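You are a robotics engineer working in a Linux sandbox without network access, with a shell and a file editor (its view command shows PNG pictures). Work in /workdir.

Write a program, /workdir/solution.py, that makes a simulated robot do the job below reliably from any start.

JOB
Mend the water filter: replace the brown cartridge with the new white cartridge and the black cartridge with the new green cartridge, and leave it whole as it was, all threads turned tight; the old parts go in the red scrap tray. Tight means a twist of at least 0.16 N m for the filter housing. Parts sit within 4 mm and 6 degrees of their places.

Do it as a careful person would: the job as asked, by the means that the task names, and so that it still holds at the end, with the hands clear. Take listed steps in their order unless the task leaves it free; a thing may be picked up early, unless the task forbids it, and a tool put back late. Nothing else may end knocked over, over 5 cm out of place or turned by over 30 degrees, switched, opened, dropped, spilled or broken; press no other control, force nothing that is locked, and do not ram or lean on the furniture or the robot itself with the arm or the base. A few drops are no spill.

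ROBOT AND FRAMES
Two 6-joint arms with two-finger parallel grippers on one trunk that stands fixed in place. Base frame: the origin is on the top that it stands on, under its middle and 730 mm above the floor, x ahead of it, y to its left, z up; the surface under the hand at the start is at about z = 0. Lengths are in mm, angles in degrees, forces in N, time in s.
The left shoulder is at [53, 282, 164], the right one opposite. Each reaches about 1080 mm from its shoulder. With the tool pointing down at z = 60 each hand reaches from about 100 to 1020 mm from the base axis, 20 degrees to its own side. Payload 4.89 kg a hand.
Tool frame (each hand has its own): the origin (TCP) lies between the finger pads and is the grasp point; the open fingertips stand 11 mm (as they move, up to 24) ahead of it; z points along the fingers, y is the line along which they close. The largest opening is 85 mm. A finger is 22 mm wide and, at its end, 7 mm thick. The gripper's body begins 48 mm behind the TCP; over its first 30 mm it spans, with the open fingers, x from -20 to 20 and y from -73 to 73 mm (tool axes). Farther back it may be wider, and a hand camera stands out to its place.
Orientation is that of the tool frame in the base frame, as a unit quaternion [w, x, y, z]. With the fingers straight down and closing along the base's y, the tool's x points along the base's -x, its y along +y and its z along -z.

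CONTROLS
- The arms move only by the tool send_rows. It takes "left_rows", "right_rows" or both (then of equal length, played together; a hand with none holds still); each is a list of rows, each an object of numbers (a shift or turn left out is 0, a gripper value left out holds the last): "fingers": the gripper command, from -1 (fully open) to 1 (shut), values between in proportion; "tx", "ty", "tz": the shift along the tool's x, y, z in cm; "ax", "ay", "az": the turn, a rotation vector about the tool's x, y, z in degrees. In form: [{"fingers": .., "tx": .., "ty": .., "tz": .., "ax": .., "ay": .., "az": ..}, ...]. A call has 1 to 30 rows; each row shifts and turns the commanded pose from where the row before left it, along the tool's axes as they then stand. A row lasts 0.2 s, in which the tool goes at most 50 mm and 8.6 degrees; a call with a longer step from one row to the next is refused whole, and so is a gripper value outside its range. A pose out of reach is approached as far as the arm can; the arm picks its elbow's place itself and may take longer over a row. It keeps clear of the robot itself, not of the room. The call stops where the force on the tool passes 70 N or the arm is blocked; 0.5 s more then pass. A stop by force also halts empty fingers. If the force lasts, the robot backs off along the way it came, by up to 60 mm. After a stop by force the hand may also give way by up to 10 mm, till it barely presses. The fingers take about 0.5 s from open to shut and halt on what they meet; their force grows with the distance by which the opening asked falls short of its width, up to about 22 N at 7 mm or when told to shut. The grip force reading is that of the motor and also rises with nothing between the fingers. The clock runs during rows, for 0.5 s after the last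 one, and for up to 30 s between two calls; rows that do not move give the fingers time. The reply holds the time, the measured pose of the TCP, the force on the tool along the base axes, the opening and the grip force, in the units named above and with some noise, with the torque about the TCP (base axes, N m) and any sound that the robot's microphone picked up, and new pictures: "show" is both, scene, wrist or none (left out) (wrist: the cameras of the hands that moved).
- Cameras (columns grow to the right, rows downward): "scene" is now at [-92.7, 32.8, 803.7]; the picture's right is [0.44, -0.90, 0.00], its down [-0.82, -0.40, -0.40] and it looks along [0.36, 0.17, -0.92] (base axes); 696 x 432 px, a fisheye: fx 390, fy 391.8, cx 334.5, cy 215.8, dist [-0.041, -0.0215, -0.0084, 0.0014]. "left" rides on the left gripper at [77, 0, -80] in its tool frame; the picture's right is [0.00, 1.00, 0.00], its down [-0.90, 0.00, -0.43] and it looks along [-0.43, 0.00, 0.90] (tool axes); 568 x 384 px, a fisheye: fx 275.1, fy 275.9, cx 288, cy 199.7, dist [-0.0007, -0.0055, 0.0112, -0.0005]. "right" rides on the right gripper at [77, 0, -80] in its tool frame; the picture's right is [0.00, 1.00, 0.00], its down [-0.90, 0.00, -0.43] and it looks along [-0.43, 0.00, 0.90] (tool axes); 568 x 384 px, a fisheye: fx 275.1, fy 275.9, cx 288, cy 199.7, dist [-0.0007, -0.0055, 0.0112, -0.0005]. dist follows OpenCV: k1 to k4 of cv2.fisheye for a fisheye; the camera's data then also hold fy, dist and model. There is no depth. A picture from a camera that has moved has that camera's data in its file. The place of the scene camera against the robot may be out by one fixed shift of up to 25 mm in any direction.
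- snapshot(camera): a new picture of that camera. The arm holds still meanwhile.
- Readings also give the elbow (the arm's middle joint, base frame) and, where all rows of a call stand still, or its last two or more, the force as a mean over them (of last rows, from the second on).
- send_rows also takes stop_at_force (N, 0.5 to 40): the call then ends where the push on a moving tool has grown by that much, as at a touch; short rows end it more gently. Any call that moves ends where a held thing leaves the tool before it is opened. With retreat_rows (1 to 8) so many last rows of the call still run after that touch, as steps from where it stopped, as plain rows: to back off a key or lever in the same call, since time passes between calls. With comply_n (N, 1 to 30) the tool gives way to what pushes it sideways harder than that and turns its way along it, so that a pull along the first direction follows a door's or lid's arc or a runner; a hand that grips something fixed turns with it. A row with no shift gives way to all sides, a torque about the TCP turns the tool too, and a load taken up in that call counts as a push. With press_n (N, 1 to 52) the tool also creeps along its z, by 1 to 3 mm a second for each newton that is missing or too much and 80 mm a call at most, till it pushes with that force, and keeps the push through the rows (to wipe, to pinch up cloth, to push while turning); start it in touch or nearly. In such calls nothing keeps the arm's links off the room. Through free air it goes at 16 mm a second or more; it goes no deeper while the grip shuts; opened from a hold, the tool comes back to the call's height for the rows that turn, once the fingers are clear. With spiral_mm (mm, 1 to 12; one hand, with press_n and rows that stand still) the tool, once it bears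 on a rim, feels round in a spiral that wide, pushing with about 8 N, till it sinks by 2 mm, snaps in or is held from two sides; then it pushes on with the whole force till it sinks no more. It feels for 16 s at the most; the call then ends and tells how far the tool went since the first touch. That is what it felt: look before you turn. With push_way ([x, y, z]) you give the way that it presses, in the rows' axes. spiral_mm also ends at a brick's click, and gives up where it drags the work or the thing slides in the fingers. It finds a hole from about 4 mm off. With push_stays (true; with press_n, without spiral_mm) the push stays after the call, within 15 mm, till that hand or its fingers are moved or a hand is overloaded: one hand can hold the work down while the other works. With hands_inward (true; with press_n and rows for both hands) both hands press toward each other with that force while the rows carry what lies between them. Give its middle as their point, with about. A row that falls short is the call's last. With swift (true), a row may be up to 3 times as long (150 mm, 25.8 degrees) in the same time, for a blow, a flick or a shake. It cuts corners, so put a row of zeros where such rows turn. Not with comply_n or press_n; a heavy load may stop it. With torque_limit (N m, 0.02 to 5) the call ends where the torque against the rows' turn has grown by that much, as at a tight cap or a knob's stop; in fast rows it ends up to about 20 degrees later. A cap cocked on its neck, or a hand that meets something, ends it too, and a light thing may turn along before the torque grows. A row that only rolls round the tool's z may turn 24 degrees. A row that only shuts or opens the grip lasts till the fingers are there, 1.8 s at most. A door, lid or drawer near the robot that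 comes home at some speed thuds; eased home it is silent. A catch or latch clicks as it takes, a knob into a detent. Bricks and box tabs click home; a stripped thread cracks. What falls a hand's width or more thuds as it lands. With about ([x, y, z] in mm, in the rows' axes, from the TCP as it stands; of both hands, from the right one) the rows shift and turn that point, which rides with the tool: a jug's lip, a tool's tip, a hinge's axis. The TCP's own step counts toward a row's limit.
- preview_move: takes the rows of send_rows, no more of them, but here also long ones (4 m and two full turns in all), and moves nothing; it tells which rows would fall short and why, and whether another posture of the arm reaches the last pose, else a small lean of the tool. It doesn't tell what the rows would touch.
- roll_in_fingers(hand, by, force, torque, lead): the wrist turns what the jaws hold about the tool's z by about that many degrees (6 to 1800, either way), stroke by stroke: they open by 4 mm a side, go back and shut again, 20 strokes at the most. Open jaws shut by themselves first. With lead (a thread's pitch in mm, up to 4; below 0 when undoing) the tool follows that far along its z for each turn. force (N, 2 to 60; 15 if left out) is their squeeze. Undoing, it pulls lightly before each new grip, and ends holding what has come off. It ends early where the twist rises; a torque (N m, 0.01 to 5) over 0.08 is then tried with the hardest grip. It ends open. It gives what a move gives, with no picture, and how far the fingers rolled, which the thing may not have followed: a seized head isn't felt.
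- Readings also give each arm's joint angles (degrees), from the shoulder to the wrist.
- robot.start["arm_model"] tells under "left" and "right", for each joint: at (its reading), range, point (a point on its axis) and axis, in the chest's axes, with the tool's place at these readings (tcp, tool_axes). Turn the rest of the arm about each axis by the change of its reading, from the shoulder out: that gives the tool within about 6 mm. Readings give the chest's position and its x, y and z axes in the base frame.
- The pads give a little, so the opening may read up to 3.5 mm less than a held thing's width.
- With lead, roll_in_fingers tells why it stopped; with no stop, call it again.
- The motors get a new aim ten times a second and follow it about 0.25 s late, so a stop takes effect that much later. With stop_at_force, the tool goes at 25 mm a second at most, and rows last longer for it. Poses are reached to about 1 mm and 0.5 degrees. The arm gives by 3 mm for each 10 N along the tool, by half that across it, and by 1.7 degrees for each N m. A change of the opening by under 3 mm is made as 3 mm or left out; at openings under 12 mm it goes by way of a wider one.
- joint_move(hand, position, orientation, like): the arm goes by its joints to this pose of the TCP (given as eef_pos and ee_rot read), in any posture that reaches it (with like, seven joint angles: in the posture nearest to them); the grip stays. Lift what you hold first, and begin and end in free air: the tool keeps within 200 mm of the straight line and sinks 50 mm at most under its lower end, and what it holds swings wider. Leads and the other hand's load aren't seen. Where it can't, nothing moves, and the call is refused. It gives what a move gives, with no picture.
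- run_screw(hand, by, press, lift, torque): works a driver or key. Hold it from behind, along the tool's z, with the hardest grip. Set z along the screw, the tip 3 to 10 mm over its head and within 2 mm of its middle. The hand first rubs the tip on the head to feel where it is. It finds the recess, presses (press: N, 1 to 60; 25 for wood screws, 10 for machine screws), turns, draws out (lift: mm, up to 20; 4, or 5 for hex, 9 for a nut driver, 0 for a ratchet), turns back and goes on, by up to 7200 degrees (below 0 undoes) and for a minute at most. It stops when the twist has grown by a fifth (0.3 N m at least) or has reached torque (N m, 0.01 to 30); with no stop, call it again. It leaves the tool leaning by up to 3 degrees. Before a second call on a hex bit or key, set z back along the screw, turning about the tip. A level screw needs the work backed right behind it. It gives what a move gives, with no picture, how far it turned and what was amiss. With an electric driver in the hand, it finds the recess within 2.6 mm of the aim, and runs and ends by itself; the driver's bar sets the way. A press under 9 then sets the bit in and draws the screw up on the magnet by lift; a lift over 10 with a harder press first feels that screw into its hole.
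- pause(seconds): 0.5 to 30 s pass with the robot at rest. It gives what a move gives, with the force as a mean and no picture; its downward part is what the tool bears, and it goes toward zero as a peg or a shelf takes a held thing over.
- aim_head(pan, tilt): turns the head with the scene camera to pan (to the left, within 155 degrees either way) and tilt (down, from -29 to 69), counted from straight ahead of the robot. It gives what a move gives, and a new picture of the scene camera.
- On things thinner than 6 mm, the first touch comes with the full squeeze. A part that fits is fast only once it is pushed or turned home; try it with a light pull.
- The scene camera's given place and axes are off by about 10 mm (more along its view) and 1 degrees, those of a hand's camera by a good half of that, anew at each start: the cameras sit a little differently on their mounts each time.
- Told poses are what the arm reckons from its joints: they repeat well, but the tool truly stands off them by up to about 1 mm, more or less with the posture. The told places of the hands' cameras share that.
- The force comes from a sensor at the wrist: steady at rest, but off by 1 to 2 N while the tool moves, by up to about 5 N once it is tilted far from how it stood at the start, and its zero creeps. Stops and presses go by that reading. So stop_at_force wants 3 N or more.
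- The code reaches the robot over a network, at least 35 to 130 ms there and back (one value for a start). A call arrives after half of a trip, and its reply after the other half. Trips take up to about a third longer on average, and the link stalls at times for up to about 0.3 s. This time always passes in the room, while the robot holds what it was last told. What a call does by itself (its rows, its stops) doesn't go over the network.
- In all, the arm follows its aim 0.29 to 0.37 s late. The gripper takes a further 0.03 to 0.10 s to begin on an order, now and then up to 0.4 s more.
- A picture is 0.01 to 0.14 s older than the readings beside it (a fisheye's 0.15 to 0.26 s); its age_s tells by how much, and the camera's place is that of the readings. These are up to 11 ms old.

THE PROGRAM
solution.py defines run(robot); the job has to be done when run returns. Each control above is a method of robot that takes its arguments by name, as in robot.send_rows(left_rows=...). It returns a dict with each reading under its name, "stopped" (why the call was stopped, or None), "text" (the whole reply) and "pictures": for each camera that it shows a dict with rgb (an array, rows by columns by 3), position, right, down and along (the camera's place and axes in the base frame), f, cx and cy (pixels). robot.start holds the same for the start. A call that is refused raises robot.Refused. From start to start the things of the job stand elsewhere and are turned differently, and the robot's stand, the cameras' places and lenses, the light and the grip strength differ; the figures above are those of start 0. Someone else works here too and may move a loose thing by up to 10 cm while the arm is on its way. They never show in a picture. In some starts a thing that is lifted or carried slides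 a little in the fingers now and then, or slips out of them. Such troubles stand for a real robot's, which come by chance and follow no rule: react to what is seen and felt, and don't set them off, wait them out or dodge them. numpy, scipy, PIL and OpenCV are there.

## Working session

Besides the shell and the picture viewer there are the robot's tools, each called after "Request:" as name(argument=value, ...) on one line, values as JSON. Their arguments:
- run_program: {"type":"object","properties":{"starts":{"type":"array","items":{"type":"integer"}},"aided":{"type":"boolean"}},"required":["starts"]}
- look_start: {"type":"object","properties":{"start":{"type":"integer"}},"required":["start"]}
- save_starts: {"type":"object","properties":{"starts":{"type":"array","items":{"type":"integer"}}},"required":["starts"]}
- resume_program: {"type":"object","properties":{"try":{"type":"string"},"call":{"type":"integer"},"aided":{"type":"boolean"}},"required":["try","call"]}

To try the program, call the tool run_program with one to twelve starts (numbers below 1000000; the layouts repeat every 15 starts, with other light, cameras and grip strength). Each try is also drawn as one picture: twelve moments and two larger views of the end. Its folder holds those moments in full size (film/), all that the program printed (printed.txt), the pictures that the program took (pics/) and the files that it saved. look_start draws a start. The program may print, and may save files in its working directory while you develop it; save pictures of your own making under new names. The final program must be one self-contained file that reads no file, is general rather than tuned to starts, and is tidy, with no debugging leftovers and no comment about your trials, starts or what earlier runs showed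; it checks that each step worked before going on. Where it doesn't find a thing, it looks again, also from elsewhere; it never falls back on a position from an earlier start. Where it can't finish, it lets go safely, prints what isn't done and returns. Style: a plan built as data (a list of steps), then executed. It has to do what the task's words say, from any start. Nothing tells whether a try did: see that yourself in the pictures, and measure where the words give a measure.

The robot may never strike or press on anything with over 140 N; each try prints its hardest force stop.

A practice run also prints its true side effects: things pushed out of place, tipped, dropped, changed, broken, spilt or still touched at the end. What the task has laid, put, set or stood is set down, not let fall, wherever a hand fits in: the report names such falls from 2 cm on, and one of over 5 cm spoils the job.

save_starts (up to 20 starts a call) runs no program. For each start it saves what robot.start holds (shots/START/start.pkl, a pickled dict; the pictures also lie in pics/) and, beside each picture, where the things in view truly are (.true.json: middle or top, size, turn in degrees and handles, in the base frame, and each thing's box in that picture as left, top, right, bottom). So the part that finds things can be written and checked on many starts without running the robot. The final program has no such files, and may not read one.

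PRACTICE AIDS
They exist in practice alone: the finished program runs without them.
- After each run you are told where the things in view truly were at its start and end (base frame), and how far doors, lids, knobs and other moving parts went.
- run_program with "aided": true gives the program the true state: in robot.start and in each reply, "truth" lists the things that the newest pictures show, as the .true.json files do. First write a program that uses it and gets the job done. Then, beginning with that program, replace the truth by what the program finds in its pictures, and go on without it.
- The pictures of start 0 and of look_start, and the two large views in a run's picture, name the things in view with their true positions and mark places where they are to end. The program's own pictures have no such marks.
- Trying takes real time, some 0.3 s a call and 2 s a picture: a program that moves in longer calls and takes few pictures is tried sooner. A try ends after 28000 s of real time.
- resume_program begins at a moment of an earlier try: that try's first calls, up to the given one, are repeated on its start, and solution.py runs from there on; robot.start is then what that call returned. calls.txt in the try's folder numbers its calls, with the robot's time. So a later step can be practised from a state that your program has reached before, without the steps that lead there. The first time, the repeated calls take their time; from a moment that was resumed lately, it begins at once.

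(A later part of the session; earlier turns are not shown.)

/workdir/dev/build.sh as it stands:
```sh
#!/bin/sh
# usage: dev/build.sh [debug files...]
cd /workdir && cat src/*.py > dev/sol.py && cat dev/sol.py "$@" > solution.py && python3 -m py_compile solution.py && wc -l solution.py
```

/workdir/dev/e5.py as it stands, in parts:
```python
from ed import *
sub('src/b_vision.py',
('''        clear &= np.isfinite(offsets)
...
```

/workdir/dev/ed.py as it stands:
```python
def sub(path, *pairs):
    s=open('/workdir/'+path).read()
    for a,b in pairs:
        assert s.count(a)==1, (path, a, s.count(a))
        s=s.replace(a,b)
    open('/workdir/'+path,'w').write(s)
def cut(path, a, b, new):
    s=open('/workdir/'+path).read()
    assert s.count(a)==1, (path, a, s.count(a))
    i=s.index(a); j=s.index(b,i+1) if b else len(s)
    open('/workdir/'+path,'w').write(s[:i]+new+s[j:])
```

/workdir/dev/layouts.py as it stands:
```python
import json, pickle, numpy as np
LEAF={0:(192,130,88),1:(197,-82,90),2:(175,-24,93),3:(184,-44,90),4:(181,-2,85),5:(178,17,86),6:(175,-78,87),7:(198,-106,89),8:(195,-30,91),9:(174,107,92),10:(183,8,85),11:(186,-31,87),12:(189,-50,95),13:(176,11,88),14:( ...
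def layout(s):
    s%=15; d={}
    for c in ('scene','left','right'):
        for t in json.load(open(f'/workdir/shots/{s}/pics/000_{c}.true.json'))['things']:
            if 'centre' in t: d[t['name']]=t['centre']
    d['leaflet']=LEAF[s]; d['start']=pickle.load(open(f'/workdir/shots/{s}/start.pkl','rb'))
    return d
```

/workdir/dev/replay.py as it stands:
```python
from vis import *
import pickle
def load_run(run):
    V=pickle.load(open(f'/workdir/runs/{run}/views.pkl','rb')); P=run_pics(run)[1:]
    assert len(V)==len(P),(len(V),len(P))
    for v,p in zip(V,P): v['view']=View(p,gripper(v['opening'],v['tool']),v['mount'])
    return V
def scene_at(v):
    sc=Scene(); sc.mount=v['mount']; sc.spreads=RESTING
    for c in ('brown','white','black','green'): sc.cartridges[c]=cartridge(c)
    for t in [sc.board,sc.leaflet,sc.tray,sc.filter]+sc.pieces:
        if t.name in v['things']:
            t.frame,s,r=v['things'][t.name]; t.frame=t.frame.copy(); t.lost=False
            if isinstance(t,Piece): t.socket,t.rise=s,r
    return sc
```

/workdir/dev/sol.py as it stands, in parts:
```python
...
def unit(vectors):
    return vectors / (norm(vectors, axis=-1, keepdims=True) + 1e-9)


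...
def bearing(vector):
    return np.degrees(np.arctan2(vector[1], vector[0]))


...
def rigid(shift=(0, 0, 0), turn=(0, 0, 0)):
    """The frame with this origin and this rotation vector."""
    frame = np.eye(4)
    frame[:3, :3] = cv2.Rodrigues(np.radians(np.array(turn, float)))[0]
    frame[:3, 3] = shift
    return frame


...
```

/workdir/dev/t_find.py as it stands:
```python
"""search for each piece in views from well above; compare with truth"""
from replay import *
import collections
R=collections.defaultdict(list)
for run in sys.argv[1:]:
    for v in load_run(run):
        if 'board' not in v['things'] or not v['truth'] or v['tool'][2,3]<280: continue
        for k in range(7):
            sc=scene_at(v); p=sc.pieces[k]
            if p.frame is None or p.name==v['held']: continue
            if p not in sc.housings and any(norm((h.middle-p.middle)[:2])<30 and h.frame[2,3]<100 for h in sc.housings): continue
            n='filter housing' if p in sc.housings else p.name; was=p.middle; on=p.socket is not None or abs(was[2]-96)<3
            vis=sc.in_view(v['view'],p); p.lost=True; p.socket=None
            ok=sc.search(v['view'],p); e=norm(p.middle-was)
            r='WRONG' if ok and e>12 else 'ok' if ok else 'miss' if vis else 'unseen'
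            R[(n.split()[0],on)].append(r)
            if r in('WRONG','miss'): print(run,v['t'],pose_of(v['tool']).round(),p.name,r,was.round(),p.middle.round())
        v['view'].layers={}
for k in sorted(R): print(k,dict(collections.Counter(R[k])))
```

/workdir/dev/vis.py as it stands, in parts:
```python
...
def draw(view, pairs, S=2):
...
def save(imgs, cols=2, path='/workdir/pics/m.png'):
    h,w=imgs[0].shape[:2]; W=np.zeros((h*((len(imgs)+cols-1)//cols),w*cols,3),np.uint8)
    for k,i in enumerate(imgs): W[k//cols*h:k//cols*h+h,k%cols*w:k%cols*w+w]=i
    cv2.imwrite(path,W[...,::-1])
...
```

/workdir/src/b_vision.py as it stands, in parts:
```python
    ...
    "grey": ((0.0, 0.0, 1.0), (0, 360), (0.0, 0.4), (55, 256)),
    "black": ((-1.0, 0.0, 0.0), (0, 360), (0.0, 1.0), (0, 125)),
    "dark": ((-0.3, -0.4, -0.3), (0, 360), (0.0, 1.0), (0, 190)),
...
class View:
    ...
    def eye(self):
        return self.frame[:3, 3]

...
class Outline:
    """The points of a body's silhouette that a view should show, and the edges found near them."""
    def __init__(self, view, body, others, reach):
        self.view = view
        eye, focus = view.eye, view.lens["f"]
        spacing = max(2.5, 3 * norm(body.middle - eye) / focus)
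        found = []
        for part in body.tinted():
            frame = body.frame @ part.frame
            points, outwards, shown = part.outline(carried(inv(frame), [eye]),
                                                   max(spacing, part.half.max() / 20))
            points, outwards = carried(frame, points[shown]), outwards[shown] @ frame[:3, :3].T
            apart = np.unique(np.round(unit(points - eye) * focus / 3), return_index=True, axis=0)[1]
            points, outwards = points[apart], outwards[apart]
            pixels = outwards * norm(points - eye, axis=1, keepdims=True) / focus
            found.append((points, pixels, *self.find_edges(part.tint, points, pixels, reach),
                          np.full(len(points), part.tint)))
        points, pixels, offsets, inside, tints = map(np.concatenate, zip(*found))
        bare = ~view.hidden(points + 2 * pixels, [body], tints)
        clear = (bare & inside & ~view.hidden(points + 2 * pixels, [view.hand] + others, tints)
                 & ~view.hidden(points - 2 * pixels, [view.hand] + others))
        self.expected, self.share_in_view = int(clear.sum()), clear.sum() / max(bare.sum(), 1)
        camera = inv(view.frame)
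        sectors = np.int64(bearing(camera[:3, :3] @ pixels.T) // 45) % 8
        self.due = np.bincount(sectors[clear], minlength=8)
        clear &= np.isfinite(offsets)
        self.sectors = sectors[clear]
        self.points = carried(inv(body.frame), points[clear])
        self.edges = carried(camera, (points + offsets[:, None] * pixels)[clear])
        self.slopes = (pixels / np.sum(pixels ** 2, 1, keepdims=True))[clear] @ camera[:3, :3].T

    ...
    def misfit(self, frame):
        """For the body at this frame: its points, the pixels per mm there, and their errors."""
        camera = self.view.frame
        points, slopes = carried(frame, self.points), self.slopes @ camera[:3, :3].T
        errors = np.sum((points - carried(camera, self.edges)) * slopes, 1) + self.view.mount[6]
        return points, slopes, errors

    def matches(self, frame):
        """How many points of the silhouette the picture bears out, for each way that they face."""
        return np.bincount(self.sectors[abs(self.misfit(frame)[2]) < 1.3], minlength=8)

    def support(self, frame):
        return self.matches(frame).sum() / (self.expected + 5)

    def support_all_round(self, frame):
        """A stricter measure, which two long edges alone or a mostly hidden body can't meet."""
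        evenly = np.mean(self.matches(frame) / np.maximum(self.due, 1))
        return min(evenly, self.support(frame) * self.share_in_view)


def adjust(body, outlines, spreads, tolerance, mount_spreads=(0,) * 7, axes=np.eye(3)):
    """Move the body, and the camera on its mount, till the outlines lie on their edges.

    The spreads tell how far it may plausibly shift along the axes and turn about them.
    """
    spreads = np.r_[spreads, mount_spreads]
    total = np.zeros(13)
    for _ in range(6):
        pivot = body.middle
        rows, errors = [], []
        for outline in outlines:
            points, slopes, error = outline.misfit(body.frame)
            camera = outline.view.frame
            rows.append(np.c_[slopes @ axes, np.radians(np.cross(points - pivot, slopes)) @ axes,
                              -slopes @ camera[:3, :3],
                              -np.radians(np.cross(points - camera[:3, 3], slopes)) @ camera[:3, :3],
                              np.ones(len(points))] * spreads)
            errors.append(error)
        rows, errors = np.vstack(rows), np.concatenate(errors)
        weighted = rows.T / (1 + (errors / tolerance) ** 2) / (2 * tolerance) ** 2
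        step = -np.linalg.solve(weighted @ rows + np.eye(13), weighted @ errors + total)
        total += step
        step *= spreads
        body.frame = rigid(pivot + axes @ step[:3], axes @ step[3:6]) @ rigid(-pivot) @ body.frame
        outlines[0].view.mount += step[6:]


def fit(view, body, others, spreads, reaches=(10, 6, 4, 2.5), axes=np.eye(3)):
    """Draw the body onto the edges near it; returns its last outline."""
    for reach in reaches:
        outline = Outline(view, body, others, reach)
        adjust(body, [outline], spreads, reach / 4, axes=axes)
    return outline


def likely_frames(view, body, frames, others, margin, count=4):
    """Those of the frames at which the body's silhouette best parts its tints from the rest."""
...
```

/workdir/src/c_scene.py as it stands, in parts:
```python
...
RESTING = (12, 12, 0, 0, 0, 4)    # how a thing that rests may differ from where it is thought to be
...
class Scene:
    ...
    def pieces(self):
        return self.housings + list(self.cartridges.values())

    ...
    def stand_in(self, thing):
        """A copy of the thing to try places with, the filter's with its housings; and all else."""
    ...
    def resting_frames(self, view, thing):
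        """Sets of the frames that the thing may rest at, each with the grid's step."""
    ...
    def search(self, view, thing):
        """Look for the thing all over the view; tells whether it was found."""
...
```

```bash
cd /workdir/dev && sleep 2 && timeout 560 python3 t_vis.py 0 4 5 6 8 9 10 11 12 13 14 | grep -E "calib|cartridge|False" | cut -c1-75
```

```text
0 ['filter True 0.6s', 'leaflet True 0.3s'] calib True [-0.05  3.98 -0.49 -
    white cartridge True 0.6s [-1.88 -0.28] 0.0 76:0.85(0.7) 57:0.87(1.9) -
    green cartridge True 0.7s [-0.91  0.25] 0.0 74:0.86(1.4) 63:0.85(0.9) 6
4 ['filter True 0.6s', 'leaflet True 0.3s'] calib True [ 3.2   5.98  4.36  
    white cartridge True 0.7s [0.19 0.38] 0.0 66:0.75(0.8) 62:0.77(0.4) 68:
    green cartridge True 0.6s [0.34 0.21] 0.0 65:0.81(0.3) 49:0.82(0.4) - -
5 ['filter True 0.6s', 'leaflet True 0.3s'] calib True [  2.31  -0.81 -11.9
    white cartridge True 0.7s [0.09 0.5 ] 0.0 70:0.78(0.9) 64:0.72(0.5) - 3
    green cartridge True 0.6s [-0.43  0.  ] 0.0 71:0.74(0.4) 65:0.84(0.4) 7
6 ['filter True 0.5s', 'leaflet True 0.3s'] calib True [ 3.12 -0.47  2.12  
    white cartridge True 0.6s [ 0.49 -0.07] 0.0 68:0.69(1.1) 55:0.81(0.8) 2
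    green cartridge True 0.5s [0.22 1.21] 0.0 66:0.87(0.4) 38:0.81(1.1) - -
8 ['filter True 0.5s', 'leaflet True 0.3s'] calib True [-4.32 -0.04  4.82 -
    white cartridge True 0.7s [-0.63 -0.03] 0.0 69:0.79(1.0) 44:0.84(0.6) -
    green cartridge True 0.6s [0.45 0.44] 0.0 63:0.87(0.7) 71:0.66(0.6) 70:
9 ['filter True 0.5s', 'leaflet True 0.2s'] calib True [ -4.32  -0.85 -10.8
    white cartridge True 0.7s [0.24 0.44] 0.0 87:0.84(0.3) 59:0.83(0.5) 35:
    green cartridge True 0.6s [0.38 0.33] 0.0 77:0.88(0.8) 62:0.84(0.5) - 3
10 ['filter True 0.6s', 'leaflet True 0.2s'] calib True [  5.04  -5.84 -17.
    white cartridge True 0.7s [0.05 0.74] 0.0 72:0.77(0.7) 61:0.71(0.7) 69:
    green cartridge True 0.7s [-0.04  0.73] 0.0 59:0.80(0.6) 63:0.87(0.7) 7
11 ['filter True 0.6s', 'leaflet True 0.4s'] calib True [-5.49 -6.11 -5.9  
    white cartridge True 0.7s [-0.88 -0.12] 0.0 64:0.76(0.8) 61:0.78(0.9) 3
    green cartridge True 0.7s [-0.95  0.15] 0.0 67:0.72(1.3) 63:0.87(1.0) 7
12 ['filter True 0.6s', 'leaflet True 0.2s'] calib True [-8.04 -4.11 19.04 
    white cartridge True 0.7s [-0.32  0.15] 0.0 71:0.79(0.3) 66:0.79(0.4) 8
    green cartridge True 0.7s [-0.1  0.5] 0.0 70:0.90(1.2) 68:0.85(0.5) 98:
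13 ['filter True 0.6s', 'leaflet True 0.2s'] calib True [ 1.1  -2.46 -7.03 
    white cartridge True 0.7s [ 1.05 -0.08] 0.0 68:0.72(0.8) 62:0.81(1.1) 6
    green cartridge True 0.6s [ 0.38 -0.03] 0.0 66:0.83(0.6) 36:0.85(0.4) -
14 ['filter True 0.6s', 'leaflet True 0.2s'] calib True [ 0.77 -0.92 16.4  
    white cartridge True 0.7s [0.53 0.29] 0.0 - 69:0.79(0.6) 74:0.84(1.2) 1
    green cartridge True 0.6s [0.92 0.48] 0.0 73:0.86(1.3) 62:0.90(1.0) - 6
```

```bash
cd /workdir/dev && python3 - <<'E'
from ed import *
sub('src/b_vision.py',('"black": ((-1.0, 0.0, 0.0)','"black": ((-0.4, 0.0, 0.0)'))
E
./build.sh dev/debug.py; python3 t_sup.py 016_start2 016_start3 016_start6 013_start1| grep black; timeout 500 python3 t_find.py 016_start3 016_start6 | grep -E "black"; cat > t_x.py <<'E'
from replay import *
ims=[]
for run,t,k in (('016_start6',181.1,2),('016_start6',242.4,1),('016_start6',448.1,6)):
    v=[v for v in load_run(run) if abs(v['t']-t)<.06][0]; sc=scene_at(v); p=sc.pieces[k]; b,o=sc.stand_in(p)
    O=fit(v['view'],b,o,RESTING); print(p.name,O.expected,O.support(b.frame),O.share_in_view,O.support_all_round(b.frame),b.middle-p.middle)
    fr=next(sc.resting_frames(v['view'],p))[0]; print(len(likely_frames(v['view'],b,fr,o,6)))
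    ims.append(draw(v['view'],[(b,o)],1))
save(ims,3)
E
python3 t_x.py
```

```text
1635 solution.py
('black', 'free') 6 support min/5/50 [0.57 0.59 0.71] n min/50 [51.  81.5] xy 50/95/max [0.99 1.63 1.7 ] z 95/max [0.5 0.5]
('black', 'sock') 7 support min/5/50 [0.72 0.73 0.78] n min/50 [57. 60.] xy 50/95/max [0.61 1.4  1.49] z 95/max [0.64 0.73]
016_start3 541.1 [ 475.  -65.  295. -255.    0.] black cartridge WRONG [541. 230.  64.] [676. 139.  19.]
('black', np.False_) {'WRONG': 1, 'ok': 2}
('black', True) {'unseen': 3, 'ok': 5}
housing 3 26 0.3870967741935484 0.41935483870967744 0.16233090530697192 [0.   0.62 0.  ]
0
housing 2 72 0.8701298701298701 1.0 0.8701298701298701 [-0.45 -0.    0.  ]
1
green cartridge 30 0.7714285714285715 0.5357142857142857 0.413265306122449 [-0.34 -0.85  0.  ]
0
```

View /workdir/pics/m.png

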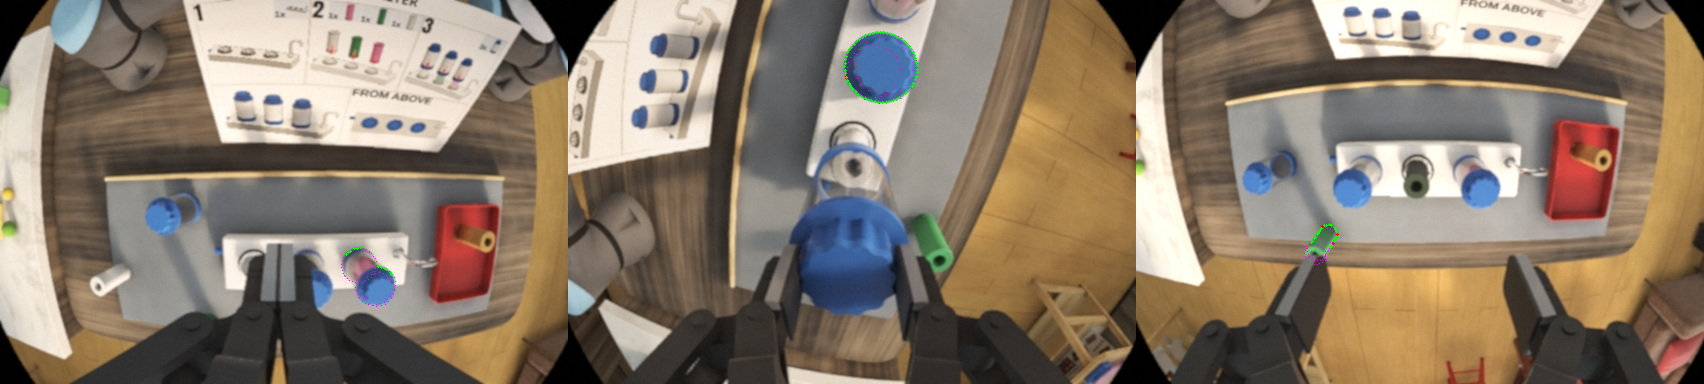

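```bash
cd /workdir/dev && cat > t_x.py <<'E'
from replay import *
v=[v for v in load_run('016_start3') if abs(v['t']-541.1)<.06][0]; sc=scene_at(v); p=sc.cartridges['black']; p.lost=True
print(sc.search(v['view'],p),p.middle,p.axis); b,o=sc.stand_in(p); O=Outline(v['view'],b,o,2.5)
print(O.expected,O.support(b.frame),O.share_in_view,O.due,O.matches(b.frame))
save([draw(v['view'],[(b,o)],2)],1)
E
python3 t_x.py
```

```text
True [675.63 139.34  19.  ] [-0.02  1.    0.  ]
62 0.582089552238806 1.0 [20  4  5 18  5  3  4  3] [14  0  1 17  5  0  0  2]
```

View /workdir/pics/m.png

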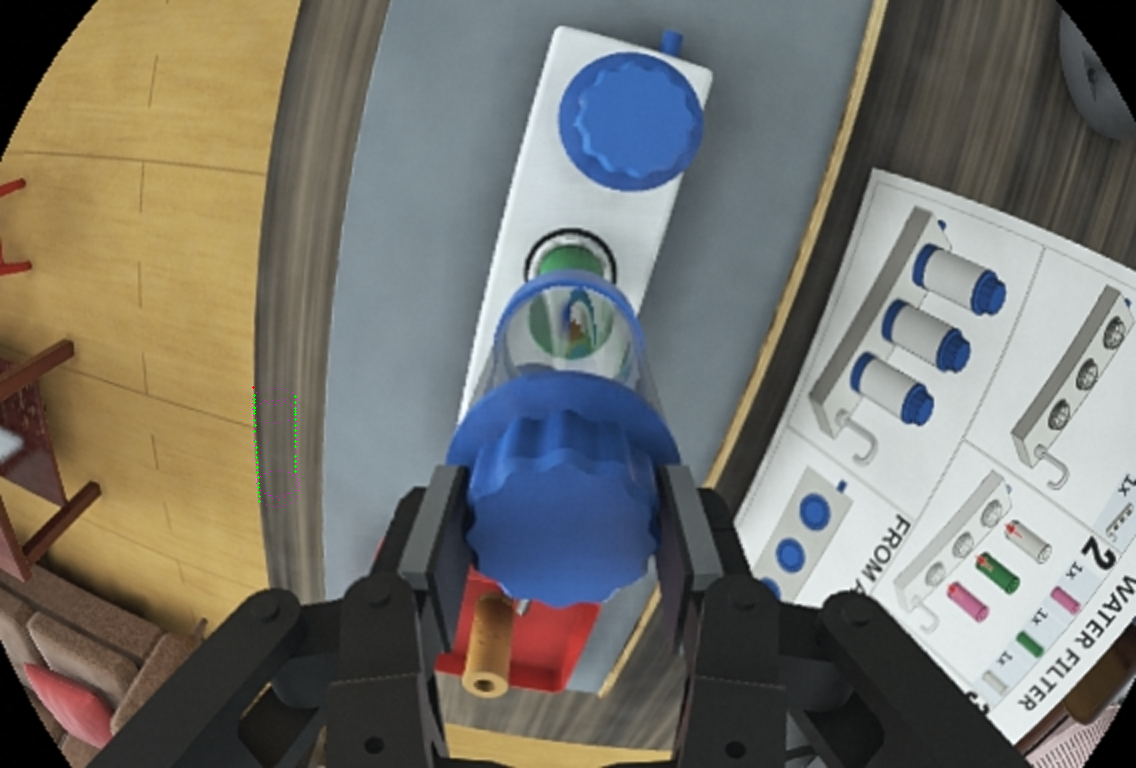

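```bash
cd /workdir/dev && cat > e6.py <<'E'
from ed import *
sub('src/b_vision.py',
('''        sectors = np.int64(bearing(camera[:3, :3] @ pixels.T) // 45) % 8
        self.due = np.bincount(sectors[clear], minlength=8)
        clear &= np.isfinite(offsets)
        self.sectors = sectors[clear]
''','''        ways = unit(pixels @ camera[:2, :3].T)
        self.due = ways[clear].T @ ways[clear] + np.eye(2)
        clear &= np.isfinite(offsets)
        self.ways = ways[clear]
'''))
cut('src/b_vision.py','    def matches(self','def adjust','''    def matches(self, frame):
        """Which points of the silhouette the picture bears out."""
        return abs(self.misfit(frame)[2]) < 1.3

    def support(self, frame):
        return self.matches(frame).sum() / (self.expected + 5)

    def support_all_round(self, frame):
        """A stricter measure, which two long edges alone or a mostly hidden body can't meet."""
        ways = self.ways[self.matches(frame)]
        weakest = np.linalg.eigvals(inv(self.due) @ ways.T @ ways).real.min()
        return min(weakest + 0.1, self.support(frame) * self.share_in_view)


''')
E
python3 e6.py && ./build.sh dev/debug.py && (timeout 500 python3 t_find.py 016_start3 016_start6 | grep -E "WRONG|^\(" & timeout 560 python3 t_vis.py 0 4 5 6 8 9 10 11 12 13 14 | grep -E "False" | cut -c1-75; wait)
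```

```text
1636 solution.py
('black', np.False_) {'unseen': 1, 'ok': 2}
('black', True) {'unseen': 3, 'ok': 5}
('brown', np.False_) {'ok': 12, 'unseen': 2, 'miss': 1}
('brown', True) {'unseen': 1, 'ok': 1}
('filter', np.False_) {'ok': 8}
('filter', True) {'ok': 20, 'unseen': 11, 'miss': 5}
('green', np.False_) {'unseen': 3, 'ok': 7, 'miss': 4}
('green', True) {'unseen': 1}
('white', np.False_) {'miss': 1, 'unseen': 1, 'ok': 2}
('white', True) {'unseen': 2}
```

Request:
run_program(starts=[21,22,29,26,15,19], aided=true)

```text
start 21: the program ran to its end; ended at 527 s after 313 calls; force stops 0; side effects: none; picture: runs/017_start21/film.png
truly, at the start (base frame, mm): white cartridge middle [516.0, -449.0, 60.0], turned -37.0 degrees; green cartridge middle [612.0, -255.0, 60.0], turned -143.0 degrees; pink cartridge middle [475.0, 25.0, 96.0], turned 90.0 degrees; filter housing middle [475.0, -155.0, 111.0], turned 90.0 degrees; filter housing middle [475.0, -65.0, 111.0], turned 90.0 degrees; filter housing middle [475.0, 25.0, 111.0], turned 90.0 degrees; brown cartridge middle [475.0, -155.0, 96.0], turned 90.0 degrees; black cartridge middle [475.0, -65.0, 96.0], turned 90.0 degrees; purifier scrap top [475.0, 270.0, 16.0], turned 90.0 degrees; red scrap tray middle [475.0, 270.0, 30.0], turned 90.0 degrees; water filter base middle [475.0, -44.0, 75.0], turned 90.0 degrees; grey board middle [475.0, -45.0, 10.0], turned 90.0 degrees; filter leaflet middle [175.0, -78.0, 133.0], turned 87.0 degrees
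truly, at the end (base frame, mm): white cartridge middle [474.0, -155.0, 96.0], turned -124.0 degrees; green cartridge middle [612.0, -255.0, 60.0], turned -143.0 degrees; pink cartridge middle [474.0, 25.0, 96.0], turned 90.0 degrees; filter housing middle [474.0, -155.0, 111.0], turned -145.0 degrees; filter housing middle [406.0, -311.0, 75.0], turned -171.0 degrees; filter housing middle [475.0, 25.0, 111.0], turned 90.0 degrees; brown cartridge middle [433.0, 255.0, 64.0], turned 105.0 degrees; black cartridge middle [528.0, -320.0, 60.0], turned 150.0 degrees; purifier scrap top [475.0, 270.0, 16.0], turned 90.0 degrees; water filter base middle [474.0, -44.0, 75.0], turned 90.0 degrees; grey board middle [475.0, -45.0, 10.0], turned 90.0 degrees; filter leaflet middle [168.0, -75.0, 133.0], turned 86.0 degrees
Trying again: the black cartridge did not go right down
Trying again: the black cartridge did not go right down
Trying again: the black cartridge did not go right down
Trying again: the black cartridge did not go right down
Trying again: the black cartridge did not go right down
Could not put the black cartridge in the scrap tray: the black cartridge did not go right down.
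Not done: put the black cartridge in the scrap tray; fit the green cartridge; put the housing over the green cartridge; tighten the housing of the green cartridge; put the leaflet back if it was slid aside; take the hand clear and look the work over.

start 22: the program ran to its end; ended at 635 s after 364 calls; force stops 0; side effects: none; picture: runs/017_start22/film.png
truly, at the start (base frame, mm): white cartridge middle [532.0, -321.0, 60.0], turned -67.0 degrees; green cartridge middle [432.0, -267.0, 60.0], turned -22.0 degrees; pink cartridge middle [475.0, 25.0, 96.0], turned 90.0 degrees; filter housing middle [475.0, -155.0, 111.0], turned 90.0 degrees; filter housing middle [475.0, -65.0, 111.0], turned 90.0 degrees; filter housing middle [475.0, 25.0, 111.0], turned 90.0 degrees; brown cartridge middle [475.0, -155.0, 96.0], turned 90.0 degrees; black cartridge middle [475.0, -65.0, 96.0], turned 90.0 degrees; purifier scrap top [475.0, 270.0, 16.0], turned 90.0 degrees; red scrap tray middle [475.0, 270.0, 30.0], turned 90.0 degrees; water filter base middle [475.0, -44.0, 75.0], turned 90.0 degrees; grey board middle [475.0, -45.0, 10.0], turned 90.0 degrees; filter leaflet middle [198.0, -106.0, 133.0], turned 89.0 degrees
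truly, at the end (base frame, mm): white cartridge middle [473.0, -154.0, 96.0], turned -67.0 degrees; green cartridge middle [474.0, -65.0, 96.0], turned -37.0 degrees; pink cartridge middle [474.0, 25.0, 96.0], turned 90.0 degrees; filter housing middle [473.0, -155.0, 111.0], turned -150.0 degrees; filter housing middle [474.0, -65.0, 111.0], turned 133.0 degrees; filter housing middle [474.0, 25.0, 111.0], turned 90.0 degrees; brown cartridge middle [461.0, 257.0, 64.0], turned 89.0 degrees; black cartridge middle [542.0, 230.0, 64.0], turned 135.0 degrees; purifier scrap top [475.0, 270.0, 16.0], turned 90.0 degrees; water filter base middle [474.0, -43.0, 75.0], turned 90.0 degrees; filter leaflet middle [198.0, -106.0, 133.0], turned 89.0 degrees; grey board middle [475.0, -45.0, 10.0], turned 90.0 degrees; red scrap tray middle [475.0, 270.0, 30.0], turned 90.0 degrees
The filter is mended.

start 29: the program ran to its end; ended at 689 s after 384 calls; force stops 0; side effects: none; picture: runs/017_start29/film.png
truly, at the start (base frame, mm): white cartridge middle [386.0, -202.0, 60.0], turned -4.0 degrees; green cartridge middle [606.0, -414.0, 60.0], turned 89.0 degrees; pink cartridge middle [475.0, 25.0, 96.0], turned 90.0 degrees; filter housing middle [475.0, -155.0, 111.0], turned 90.0 degrees; filter housing middle [475.0, -65.0, 111.0], turned 90.0 degrees; filter housing middle [475.0, 25.0, 111.0], turned 90.0 degrees; brown cartridge middle [475.0, -155.0, 96.0], turned 90.0 degrees; black cartridge middle [475.0, -65.0, 96.0], turned 90.0 degrees; purifier scrap top [475.0, 270.0, 16.0], turned 90.0 degrees; red scrap tray middle [475.0, 270.0, 30.0], turned 90.0 degrees; water filter base middle [475.0, -43.0, 75.0], turned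 90.0 degrees; grey board middle [475.0, -45.0, 10.0], turned 90.0 degrees
truly, at the end (base frame, mm): white cartridge middle [472.0, -155.0, 96.0], turned -19.0 degrees; green cartridge middle [473.0, -66.0, 96.0], turned 93.0 degrees; pink cartridge middle [474.0, 25.0, 96.0], turned 90.0 degrees; filter housing middle [473.0, -155.0, 111.0], turned -161.0 degrees; filter housing middle [473.0, -65.0, 111.0], turned -161.0 degrees; filter housing middle [474.0, 25.0, 111.0], turned 90.0 degrees; brown cartridge middle [461.0, 257.0, 64.0], turned 89.0 degrees; black cartridge middle [542.0, 231.0, 64.0], turned 138.0 degrees; purifier scrap top [475.0, 270.0, 16.0], turned 90.0 degrees; water filter base middle [473.0, -44.0, 75.0], turned 90.0 degrees; filter leaflet middle [182.0, -41.0, 133.0], turned 95.0 degrees; grey board middle [475.0, -45.0, 10.0], turned 90.0 degrees; red scrap tray middle [475.0, 270.0, 30.0], turned 90.0 degrees
The filter is mended.

start 26: the program ran to its end; ended at 653 s after 391 calls; force stops 0; side effects: none; picture: runs/017_start26/film.png
truly, at the start (base frame, mm): white cartridge middle [608.0, -323.0, 60.0], turned 166.0 degrees; green cartridge middle [462.0, -192.0, 60.0], turned 125.0 degrees; pink cartridge middle [475.0, 125.0, 96.0], turned 90.0 degrees; filter housing middle [475.0, -55.0, 111.0], turned 90.0 degrees; filter housing middle [475.0, 35.0, 111.0], turned 90.0 degrees; filter housing middle [475.0, 125.0, 111.0], turned 90.0 degrees; brown cartridge middle [475.0, -55.0, 96.0], turned 90.0 degrees; black cartridge middle [475.0, 35.0, 96.0], turned 90.0 degrees; purifier scrap top [475.0, 370.0, 16.0], turned 90.0 degrees; red scrap tray middle [475.0, 370.0, 30.0],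 turned 90.0 degrees; water filter base middle [475.0, 57.0, 75.0], turned 90.0 degrees; grey board middle [475.0, 55.0, 10.0], turned 90.0 degrees
truly, at the end (base frame, mm): white cartridge middle [473.0, -56.0, 96.0], turned -135.0 degrees; green cartridge middle [474.0, 33.0, 96.0], turned 80.0 degrees; pink cartridge middle [474.0, 124.0, 96.0], turned 90.0 degrees; filter housing middle [473.0, -56.0, 111.0], turned -161.0 degrees; filter housing middle [474.0, 34.0, 111.0], turned -160.0 degrees; filter housing middle [474.0, 124.0, 111.0], turned 90.0 degrees; brown cartridge middle [434.0, 357.0, 64.0], turned 153.0 degrees; black cartridge middle [514.0, 328.0, 64.0], turned 165.0 degrees; purifier scrap top [475.0, 370.0, 16.0], turned 90.0 degrees; water filter base middle [474.0, 55.0, 75.0], turned 90.0 degrees; filter leaflet middle [187.0, -26.0, 133.0], turned 88.0 degrees; grey board middle [475.0, 55.0, 10.0], turned 90.0 degrees
truly, parts that move: herb spinner crank turns from 0 (shut) to 360 (open) degrees: -0 at the start, -0 to -0 on the way, -0 at the end
The filter is mended.

start 15: the program ran to its end; ended at 480 s after 265 calls; force stops 0; side effects: none; picture: runs/017_start15/film.png
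truly, at the start (base frame, mm): white cartridge middle [592.0, -331.0, 60.0], turned -174.0 degrees; green cartridge middle [461.0, -173.0, 60.0], turned -120.0 degrees; pink cartridge middle [475.0, 125.0, 96.0], turned 90.0 degrees; filter housing middle [475.0, -55.0, 111.0], turned 90.0 degrees; filter housing middle [475.0, 35.0, 111.0], turned 90.0 degrees; filter housing middle [475.0, 125.0, 111.0], turned 90.0 degrees; brown cartridge middle [475.0, -55.0, 96.0], turned 90.0 degrees; black cartridge middle [475.0, 35.0, 96.0], turned 90.0 degrees; purifier scrap top [475.0, 370.0, 16.0], turned 90.0 degrees; water filter base middle [475.0, 56.0, 75.0], turned 90.0 degrees; red scrap tray middle [475.0, 370.0, 30.0], turned 90.0 degrees; grey board middle [475.0, 55.0, 10.0], turned 90.0 degrees; filter leaflet middle [192.0, 130.0, 133.0], turned 88.0 degrees
truly, at the end (base frame, mm): white cartridge middle [475.0, -56.0, 96.0], turned 171.0 degrees; green cartridge middle [461.0, -173.0, 60.0], turned -120.0 degrees; pink cartridge middle [475.0, 125.0, 96.0], turned 90.0 degrees; filter housing middle [474.0, -55.0, 111.0], turned -159.0 degrees; filter housing middle [542.0, -263.0, 75.0], turned -151.0 degrees; filter housing middle [475.0, 125.0, 111.0], turned 90.0 degrees; brown cartridge middle [463.0, 355.0, 64.0], turned 90.0 degrees; black cartridge middle [419.0, -272.0, 60.0], turned 90.0 degrees; purifier scrap top [475.0, 370.0, 16.0], turned 90.0 degrees; water filter base middle [475.0, 56.0, 75.0], turned 90.0 degrees; grey board middle [475.0, 55.0, 10.0], turned 90.0 degrees
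Trying again: there is no clear way for the hand
Trying again: there is no clear way for the hand
Trying again: there is no clear way for the hand
Trying again: there is no clear way for the hand
Trying again: there is no clear way for the hand
Could not put the black cartridge in the scrap tray: there is no clear way for the hand.
Not done: put the black cartridge in the scrap tray; fit the green cartridge; put the housing over the green cartridge; tighten the housing of the green cartridge; put the leaflet back if it was slid aside; take the hand clear and look the work over.

start 19: the program ran to its end; ended at 625 s after 362 calls; force stops 0; side effects: none; picture: runs/017_start19/film.png
truly, at the start (base frame, mm): white cartridge middle [424.0, -292.0, 60.0], turned -117.0 degrees; green cartridge middle [607.0, -252.0, 60.0], turned -167.0 degrees; pink cartridge middle [475.0, 25.0, 96.0], turned 90.0 degrees; filter housing middle [475.0, -155.0, 111.0], turned 90.0 degrees; filter housing middle [475.0, -65.0, 111.0], turned 90.0 degrees; filter housing middle [475.0, 25.0, 111.0], turned 90.0 degrees; brown cartridge middle [475.0, -155.0, 96.0], turned 90.0 degrees; black cartridge middle [475.0, -65.0, 96.0], turned 90.0 degrees; purifier scrap top [475.0, 270.0, 16.0], turned 90.0 degrees; water filter base middle [475.0, -44.0, 75.0], turned 90.0 degrees; grey board middle [475.0, -45.0, 10.0], turned 90.0 degrees; red scrap tray middle [475.0, 270.0, 30.0], turned 90.0 degrees; filter leaflet middle [181.0, -2.0, 133.0], turned 85.0 degrees
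truly, at the end (base frame, mm): white cartridge middle [473.0, -155.0, 96.0], turned -117.0 degrees; green cartridge middle [473.0, -66.0, 96.0], turned 134.0 degrees; pink cartridge middle [474.0, 25.0, 96.0], turned 90.0 degrees; filter housing middle [473.0, -155.0, 111.0], turned -160.0 degrees; filter housing middle [474.0, -65.0, 111.0], turned -159.0 degrees; filter housing middle [474.0, 25.0, 111.0], turned 90.0 degrees; brown cartridge middle [432.0, 256.0, 64.0], turned 89.0 degrees; black cartridge middle [513.0, 229.0, 64.0], turned 164.0 degrees; purifier scrap top [475.0, 270.0, 16.0], turned 90.0 degrees; water filter base middle [474.0, -44.0, 75.0], turned 90.0 degrees; filter leaflet middle [181.0, -2.0, 133.0], turned 85.0 degrees; grey board middle [475.0, -45.0, 10.0], turned 90.0 degrees; red scrap tray middle [475.0, 270.0, 30.0], turned 90.0 degrees
The filter is mended.
```

```bash
cd /workdir && for s in 21 15; do echo "--- $s"; grep -A34 "===== put the black" runs/017_start$s/log.txt | cut -c1-200; done
```

```text
--- 21
===== put the black cartridge in the scrap tray t 416.2 cpu 17
BRING black cartridge method
  FIND
  best_grasp black cartridge Goal -> ([473.8 -65.2 127.  105.   15. ], 38) cpu 0.6
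  APPROACH black cartridge [473.8 -65.2 127.  105.   15. ] 38
    > t418.1 1  [ 405.2 -310.7  199.9 -210.3    0.2] F [0.4 0.4 0.5] T 0.000 w 58.4  
    TRAVEL [473.8 -65.2 182.  105.   15. ]
      > t419.9 5  [ 300.1 -187.5  190.9 -232.7    7.7] F [ 0.  -0.2  0.9] T 0.020 w 58.4  
      > t421.9 7  [ 475.3  -65.6  182.8 -255.3   14.9] F [-0.3 -0.5  0.6] T 0.030 w 58.4  
    > t423.9 picture [ 475.1  -65.9  182.7 -255.3   14.8]
    track filter True n193 s0.89 [474.1 -65.3  12. ] d [ 0.3 -0.1  0. ] err [ 0.2 -0.3] tilt 0 yaw 90.0 yaw -0.3
    confirm black cartridge True n57 s0.73 [474.  -65.1  95.7] d [0.3 0.1 0.2] err [ 0.  -0.1 -0.3] tilt 0 lean 0.0 rise 0.2
    > t429.8 10 {'stop_at_force': 4.0} [ 474.4  -65.   127.4 -255.3   14.8] F [-0.6  0.3  1.3] T 0.030 w 58.0  
    > t430.9 picture [ 474.4  -65.   127.4 -255.3   14.8]
    track filter True n155 s0.86 [474.  -64.9  12. ] d [-0.1  0.4  0. ] err [0.1 0.1] tilt 0 yaw 90.0 yaw -0.3
    confirm black cartridge True n62 s0.87 [474.1 -64.9  95.8] d [0.  0.1 0.1] err [ 0.1  0.1 -0.2] tilt 0 lean 0.0 rise 0.3
  GRIP black cartridge 38
    > t433.8 1  [ 474.3  -64.9  127.7 -255.3   14.8] F [-0.5  0.1  1.5] T 0.010 w 38.0  
  LIFT black cartridge
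    > t436.4 6  [ 473.8  -65.1  173.3 -255.3   14.7] F [-0.2 -0.2 -0.5] T -0.010 w 37.2  
    > t437.4 picture [ 473.8  -65.1  173.3 -255.3   14.7]
    track_held black cartridge None n65 s0.30 (still n63 s0.38) [473.6 -65.1 141.4] d [0. 0. 0.] err [-0.4 -0.1 27.4] tilt 0 lean 0.1 rise 0.3
  SET_DOWN black cartridge Goal
    TRAVEL [514.6 228.6 115.4 180.   14.8]
      > t439.7 4  [ 474.   -65.4  250.3 -255.3   14.7] F [-0.8  0.2  0.2] T 0.020 w 37.2  
      > t442.5 10  [ 354.8   81.9  250.4 -217.8   14.9] F [ 0.  -0.1  1. ] T 0.000 w 36.4  
      > t445.4 11  [ 516.8  228.2  251.4 -180.2   15.1] F [-0.6 -0.5  0.8] T 0.030 w 36.4  
      > t447.5 7  [ 514.7  228.3  122.2 -180.4   15.2] F [ 0.7 -1.7 15.7] T 0.010 w 36.4  
    > t448.6 picture [ 514.7  228.3  122.2 -180.3   15.2]
    track_held black cartridge None n98 s0.41 (still n86 s0.21) [514.9 228.   90.3] d [0. 0. 0.] err [ 0.9  0.  27.3] tilt 0 lean 0.4 rise 0.3
    > t449.7 1  [ 514.9  228.7  122.  -180.    15.2] F [-0.4 -3.2 27.6] T -0.030 w 36.0  
    > t450.6 1  [ 514.7  228.9  116.  -179.9   15.2] F [ 0.5 -2.7 22.4] T -0.010 w 36.0  
    > t451.4 1  [ 514.7  229.   116.  -179.9   15.2] F [ 0.6 -2.3 22.4] T -0.010 w 36.0  
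    > t452.3 1  [ 514.6  228.9  116.  -179.9   15.2] F [ 1.8 -0.6 23.3] T -0.020 w 36.0  
    > t453.5 5 {'stop_at_force': 4.0} [ 513.3  229.   116.5 -179.9   14.8] F [0.5 0.6 3.2] T 0.020 w 36.0 stopped in row 3 : touch 
--- 15
===== put the black cartridge in the scrap tray t 423.0 cpu 18
BRING black cartridge method
  FIND
  best_grasp black cartridge Goal -> ([474.9  34.5 127.  105.   15. ], 38) cpu 0.6
  APPROACH black cartridge [474.9  34.5 127.  105.   15. ] 38
    > t425.0 1  [ 542.4 -263.   200.  -195.1    0.1] F [ 0.6  0.4 -1.1] T 0.010 w 57.6  
    TRAVEL [474.9  34.5 182.  105.   15. ]
      > t428.6 9  [ 474.7   34.   212.7 -254.8   15. ] F [ 0.7  0.2 -1.3] T 0.000 w 57.6  
    > t430.8 picture [ 474.4   34.   181.9 -254.8   14.9]
    track filter True n210 s0.92 [474.7  34.7  12. ] d [-0.2  0.2  0. ] err [-0.1 -0.3] tilt 0 yaw 90.0 yaw -0.5
    confirm black cartridge True n59 s0.77 [474.7  34.5  96.7] d [-0.2 -0.   1.2] err [-0.3 -0.5  0.7] tilt 0 lean 0.0 rise 1.2
    > t435.0 10 {'stop_at_force': 4.0} [ 474.4   34.3  128.9 -254.8   14.9] F [ 0.8  0.8 -1.4] T 0.000 w 57.6  
    > t436.1 picture [ 474.4   34.3  128.4 -254.8   14.9]
    track filter True n148 s0.84 [474.8  35.1  12. ] d [0.  0.4 0. ] err [-0.   0.1] tilt 0 yaw 90.0 yaw -0.6
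    confirm black cartridge True n68 s0.85 [474.7  35.   95.7] d [-0.   0.6 -1. ] err [-0.3  0.  -0.3] tilt 0 lean 0.0 rise 0.2
  GRIP black cartridge 38
    > t442.2 1  [ 475.1   34.4  127.4 -254.8   14.9] F [ 0.4  0.6 -1.4] T -0.030 w 38.1  
  LIFT black cartridge
    > t444.2 6  [ 475.    34.3  172.7 -254.8   14.9] F [ 0.3  0.2 -2.3] T -0.010 w 38.1  
    > t445.3 picture [ 475.    34.3  173.  -254.8   14.9]
    track_held black cartridge None n74 s0.66 (still n77 s0.63) [474.6  34.9 141.3] d [0. 0. 0.] err [-0.4 -0.1  0.3] tilt 0 lean 0.0 rise 0.2
  SET_DOWN black cartridge Goal
    TRAVEL [544.  327.7 115.2 180.   14.9]
    !! travel Setback there is no clear way for the hand
  !! set_down Setback there is no clear way for the hand
  BACK_OFF
  FIND
  SET_DOWN black cartridge Goal
    TRAVEL [544.  327.7 115.2 180.   14.9]
    !! travel Setback there is no clear way for the hand
  !! set_down Setback there is no clear way for the hand
  BACK_OFF
  FIND
  SET_DOWN black cartridge Goal
    TRAVEL [544.  327.7 115.2 180.   14.9]
```

```bash
cd /workdir/dev && grep -E "track_held" ../runs/017_start21/log.txt | cut -c1-170; cat > t_x.py <<'E'
from replay import *
ims=[]
V=load_run('017_start21')
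for t in (430.9,437.4,448.6):
    v=[v for v in V if abs(v['t']-t)<.06][0]; sc=scene_at(v); p=sc.cartridges['black']
    T=[x for x in v['truth'] if x['name']==p.name][0]; print(T)
    p.frame=rigid(np.array(T['centre'])-[0,0,47.5])
    ims.append((255*(draw(v['view'],[sc.stand_in(p)],3)[350:1150,550:1200]/255)**.6).astype(np.uint8))
save(ims,3)
E
python3 t_x.py
```

```text
    track_held housing 1 None n80 s0.85 (still n80 s0.86) [ 474.  -155.5  240.6] d [0. 0. 0.] err [-0.   0.5 -0.4] tilt 0 lean 0.1 rise 9.2
    track_held housing 1 None n81 s0.86 (still n79 s0.88) [ 378.1 -284.9   95.6] d [0. 0. 0.] err [ 0.1  0.1 -0.4] tilt 0 lean 0.2 rise 9.2
    track_held brown cartridge None n101 s0.88 (still n90 s0.74) [ 474.4 -154.9  140.9] d [0. 0. 0.] err [ 0.4  1.1 -0.1] tilt 0 lean 0.0 rise -0.3
    track_held brown cartridge None n89 s0.87 (still n87 s0.79) [433.7 255.3  84.3] d [0. 0. 0.] err [-0.3  0.3 -0.7] tilt 0 lean 0.1 rise -0.3
    track_held white cartridge None n64 s0.71 (still n84 s0.48) [ 516.3 -448.7   83.9] d [0. 0. 0.] err [ 0.3  0.3 -0.1] tilt 0 lean 0.1 rise -36.0
    track_held white cartridge None n24 s0.66 (still n23 s0.39) [ 474.8 -154.1  135.7] d [0. 0. 0.] err [ 0.8 -0.1 -0.3] tilt 0 lean 0.2 rise -36.0
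    track_held housing 1 None n81 s0.87 (still n80 s0.79) [ 378.7 -285.9   99.7] d [0. 0. 0.] err [ 0.7  0.1 -0.3] tilt 0 lean 0.0 rise -36.0
    track_held housing 1 None n81 s0.88 (still n82 s0.77) [ 474.8 -155.   225.9] d [0. 0. 0.] err [ 0.8  0.  -0.1] tilt 0 lean 0.0 rise -36.0
    track_held housing 1 None n81 s0.81 (still n80 s0.73) [ 473.8 -154.9  137.9] d [0. 0. 0.] err [ 0.8 -0.9 -0.1] tilt 0 lean 0.0 rise -36.0
    track_held housing 2 None n81 s0.84 (still n83 s0.83) [473.4 -65.1 240.6] d [0. 0. 0.] err [-0.6  0.9 -0.4] tilt 0 lean 0.7 rise 9.3
    track_held housing 2 None n82 s0.89 (still n80 s0.80) [ 404.1 -310.8   95.8] d [0. 0. 0.] err [-0.9  0.2 -0.2] tilt 0 lean 0.1 rise 9.3
    track_held black cartridge None n65 s0.30 (still n63 s0.38) [473.6 -65.1 141.4] d [0. 0. 0.] err [-0.4 -0.1 27.4] tilt 0 lean 0.1 rise 0.3
    track_held black cartridge None n98 s0.41 (still n86 s0.21) [514.9 228.   90.3] d [0. 0. 0.] err [ 0.9  0.  27.3] tilt 0 lean 0.4 rise 0.3
    track_held black cartridge None n98 s0.42 (still n82 s0.26) [514.2 228.7  84.5] d [0. 0. 0.] err [ 1.2 -0.3 20.5] tilt 1 lean 0.1 rise 0.3
    track_held black cartridge None n98 s0.46 (still n83 s0.24) [514.3 228.8  84.5] d [0. 0. 0.] err [ 0.3 -0.2 20.5] tilt 1 lean 0.1 rise 0.3
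    track_held black cartridge None n99 s0.42 (still n81 s0.28) [514.5 228.1  84.4] d [0. 0. 0.] err [ 0.5  0.1 20.4] tilt 0 lean 0.1 rise 0.3
    track_held black cartridge None n97 s0.38 (still n82 s0.28) [514.5 228.1  84.4] d [0. 0. 0.] err [ 0.5  0.1 20.4] tilt 0 lean 0.1 rise 0.3
    track_held black cartridge None n94 s0.41 (still n80 s0.45) [ 529.6 -320.6   80.5] d [0. 0. 0.] err [ 0.6 -0.6 20.5] tilt 0 lean 0.1 rise 0.3
{'name': 'black cartridge', 'centre': [474.0, -65.0, 96.0], 'size': [38.0, 36.0, 95.0], 'yaw': 90.0, 'tilt': 0, 'foot_top_z': [48.0, 143.0]}
{'name': 'black cartridge', 'centre': [474.0, -65.0, 114.0], 'size': [38.0, 36.0, 95.0], 'yaw': 98.0, 'tilt': 0, 'foot_top_z': [66.0, 161.0]}
{'name': 'black cartridge', 'centre': [514.0, 228.0, 63.0], 'size': [38.0, 36.0, 95.0], 'yaw': 179.0, 'tilt': 0, 'foot_top_z': [16.0, 111.0]}
```

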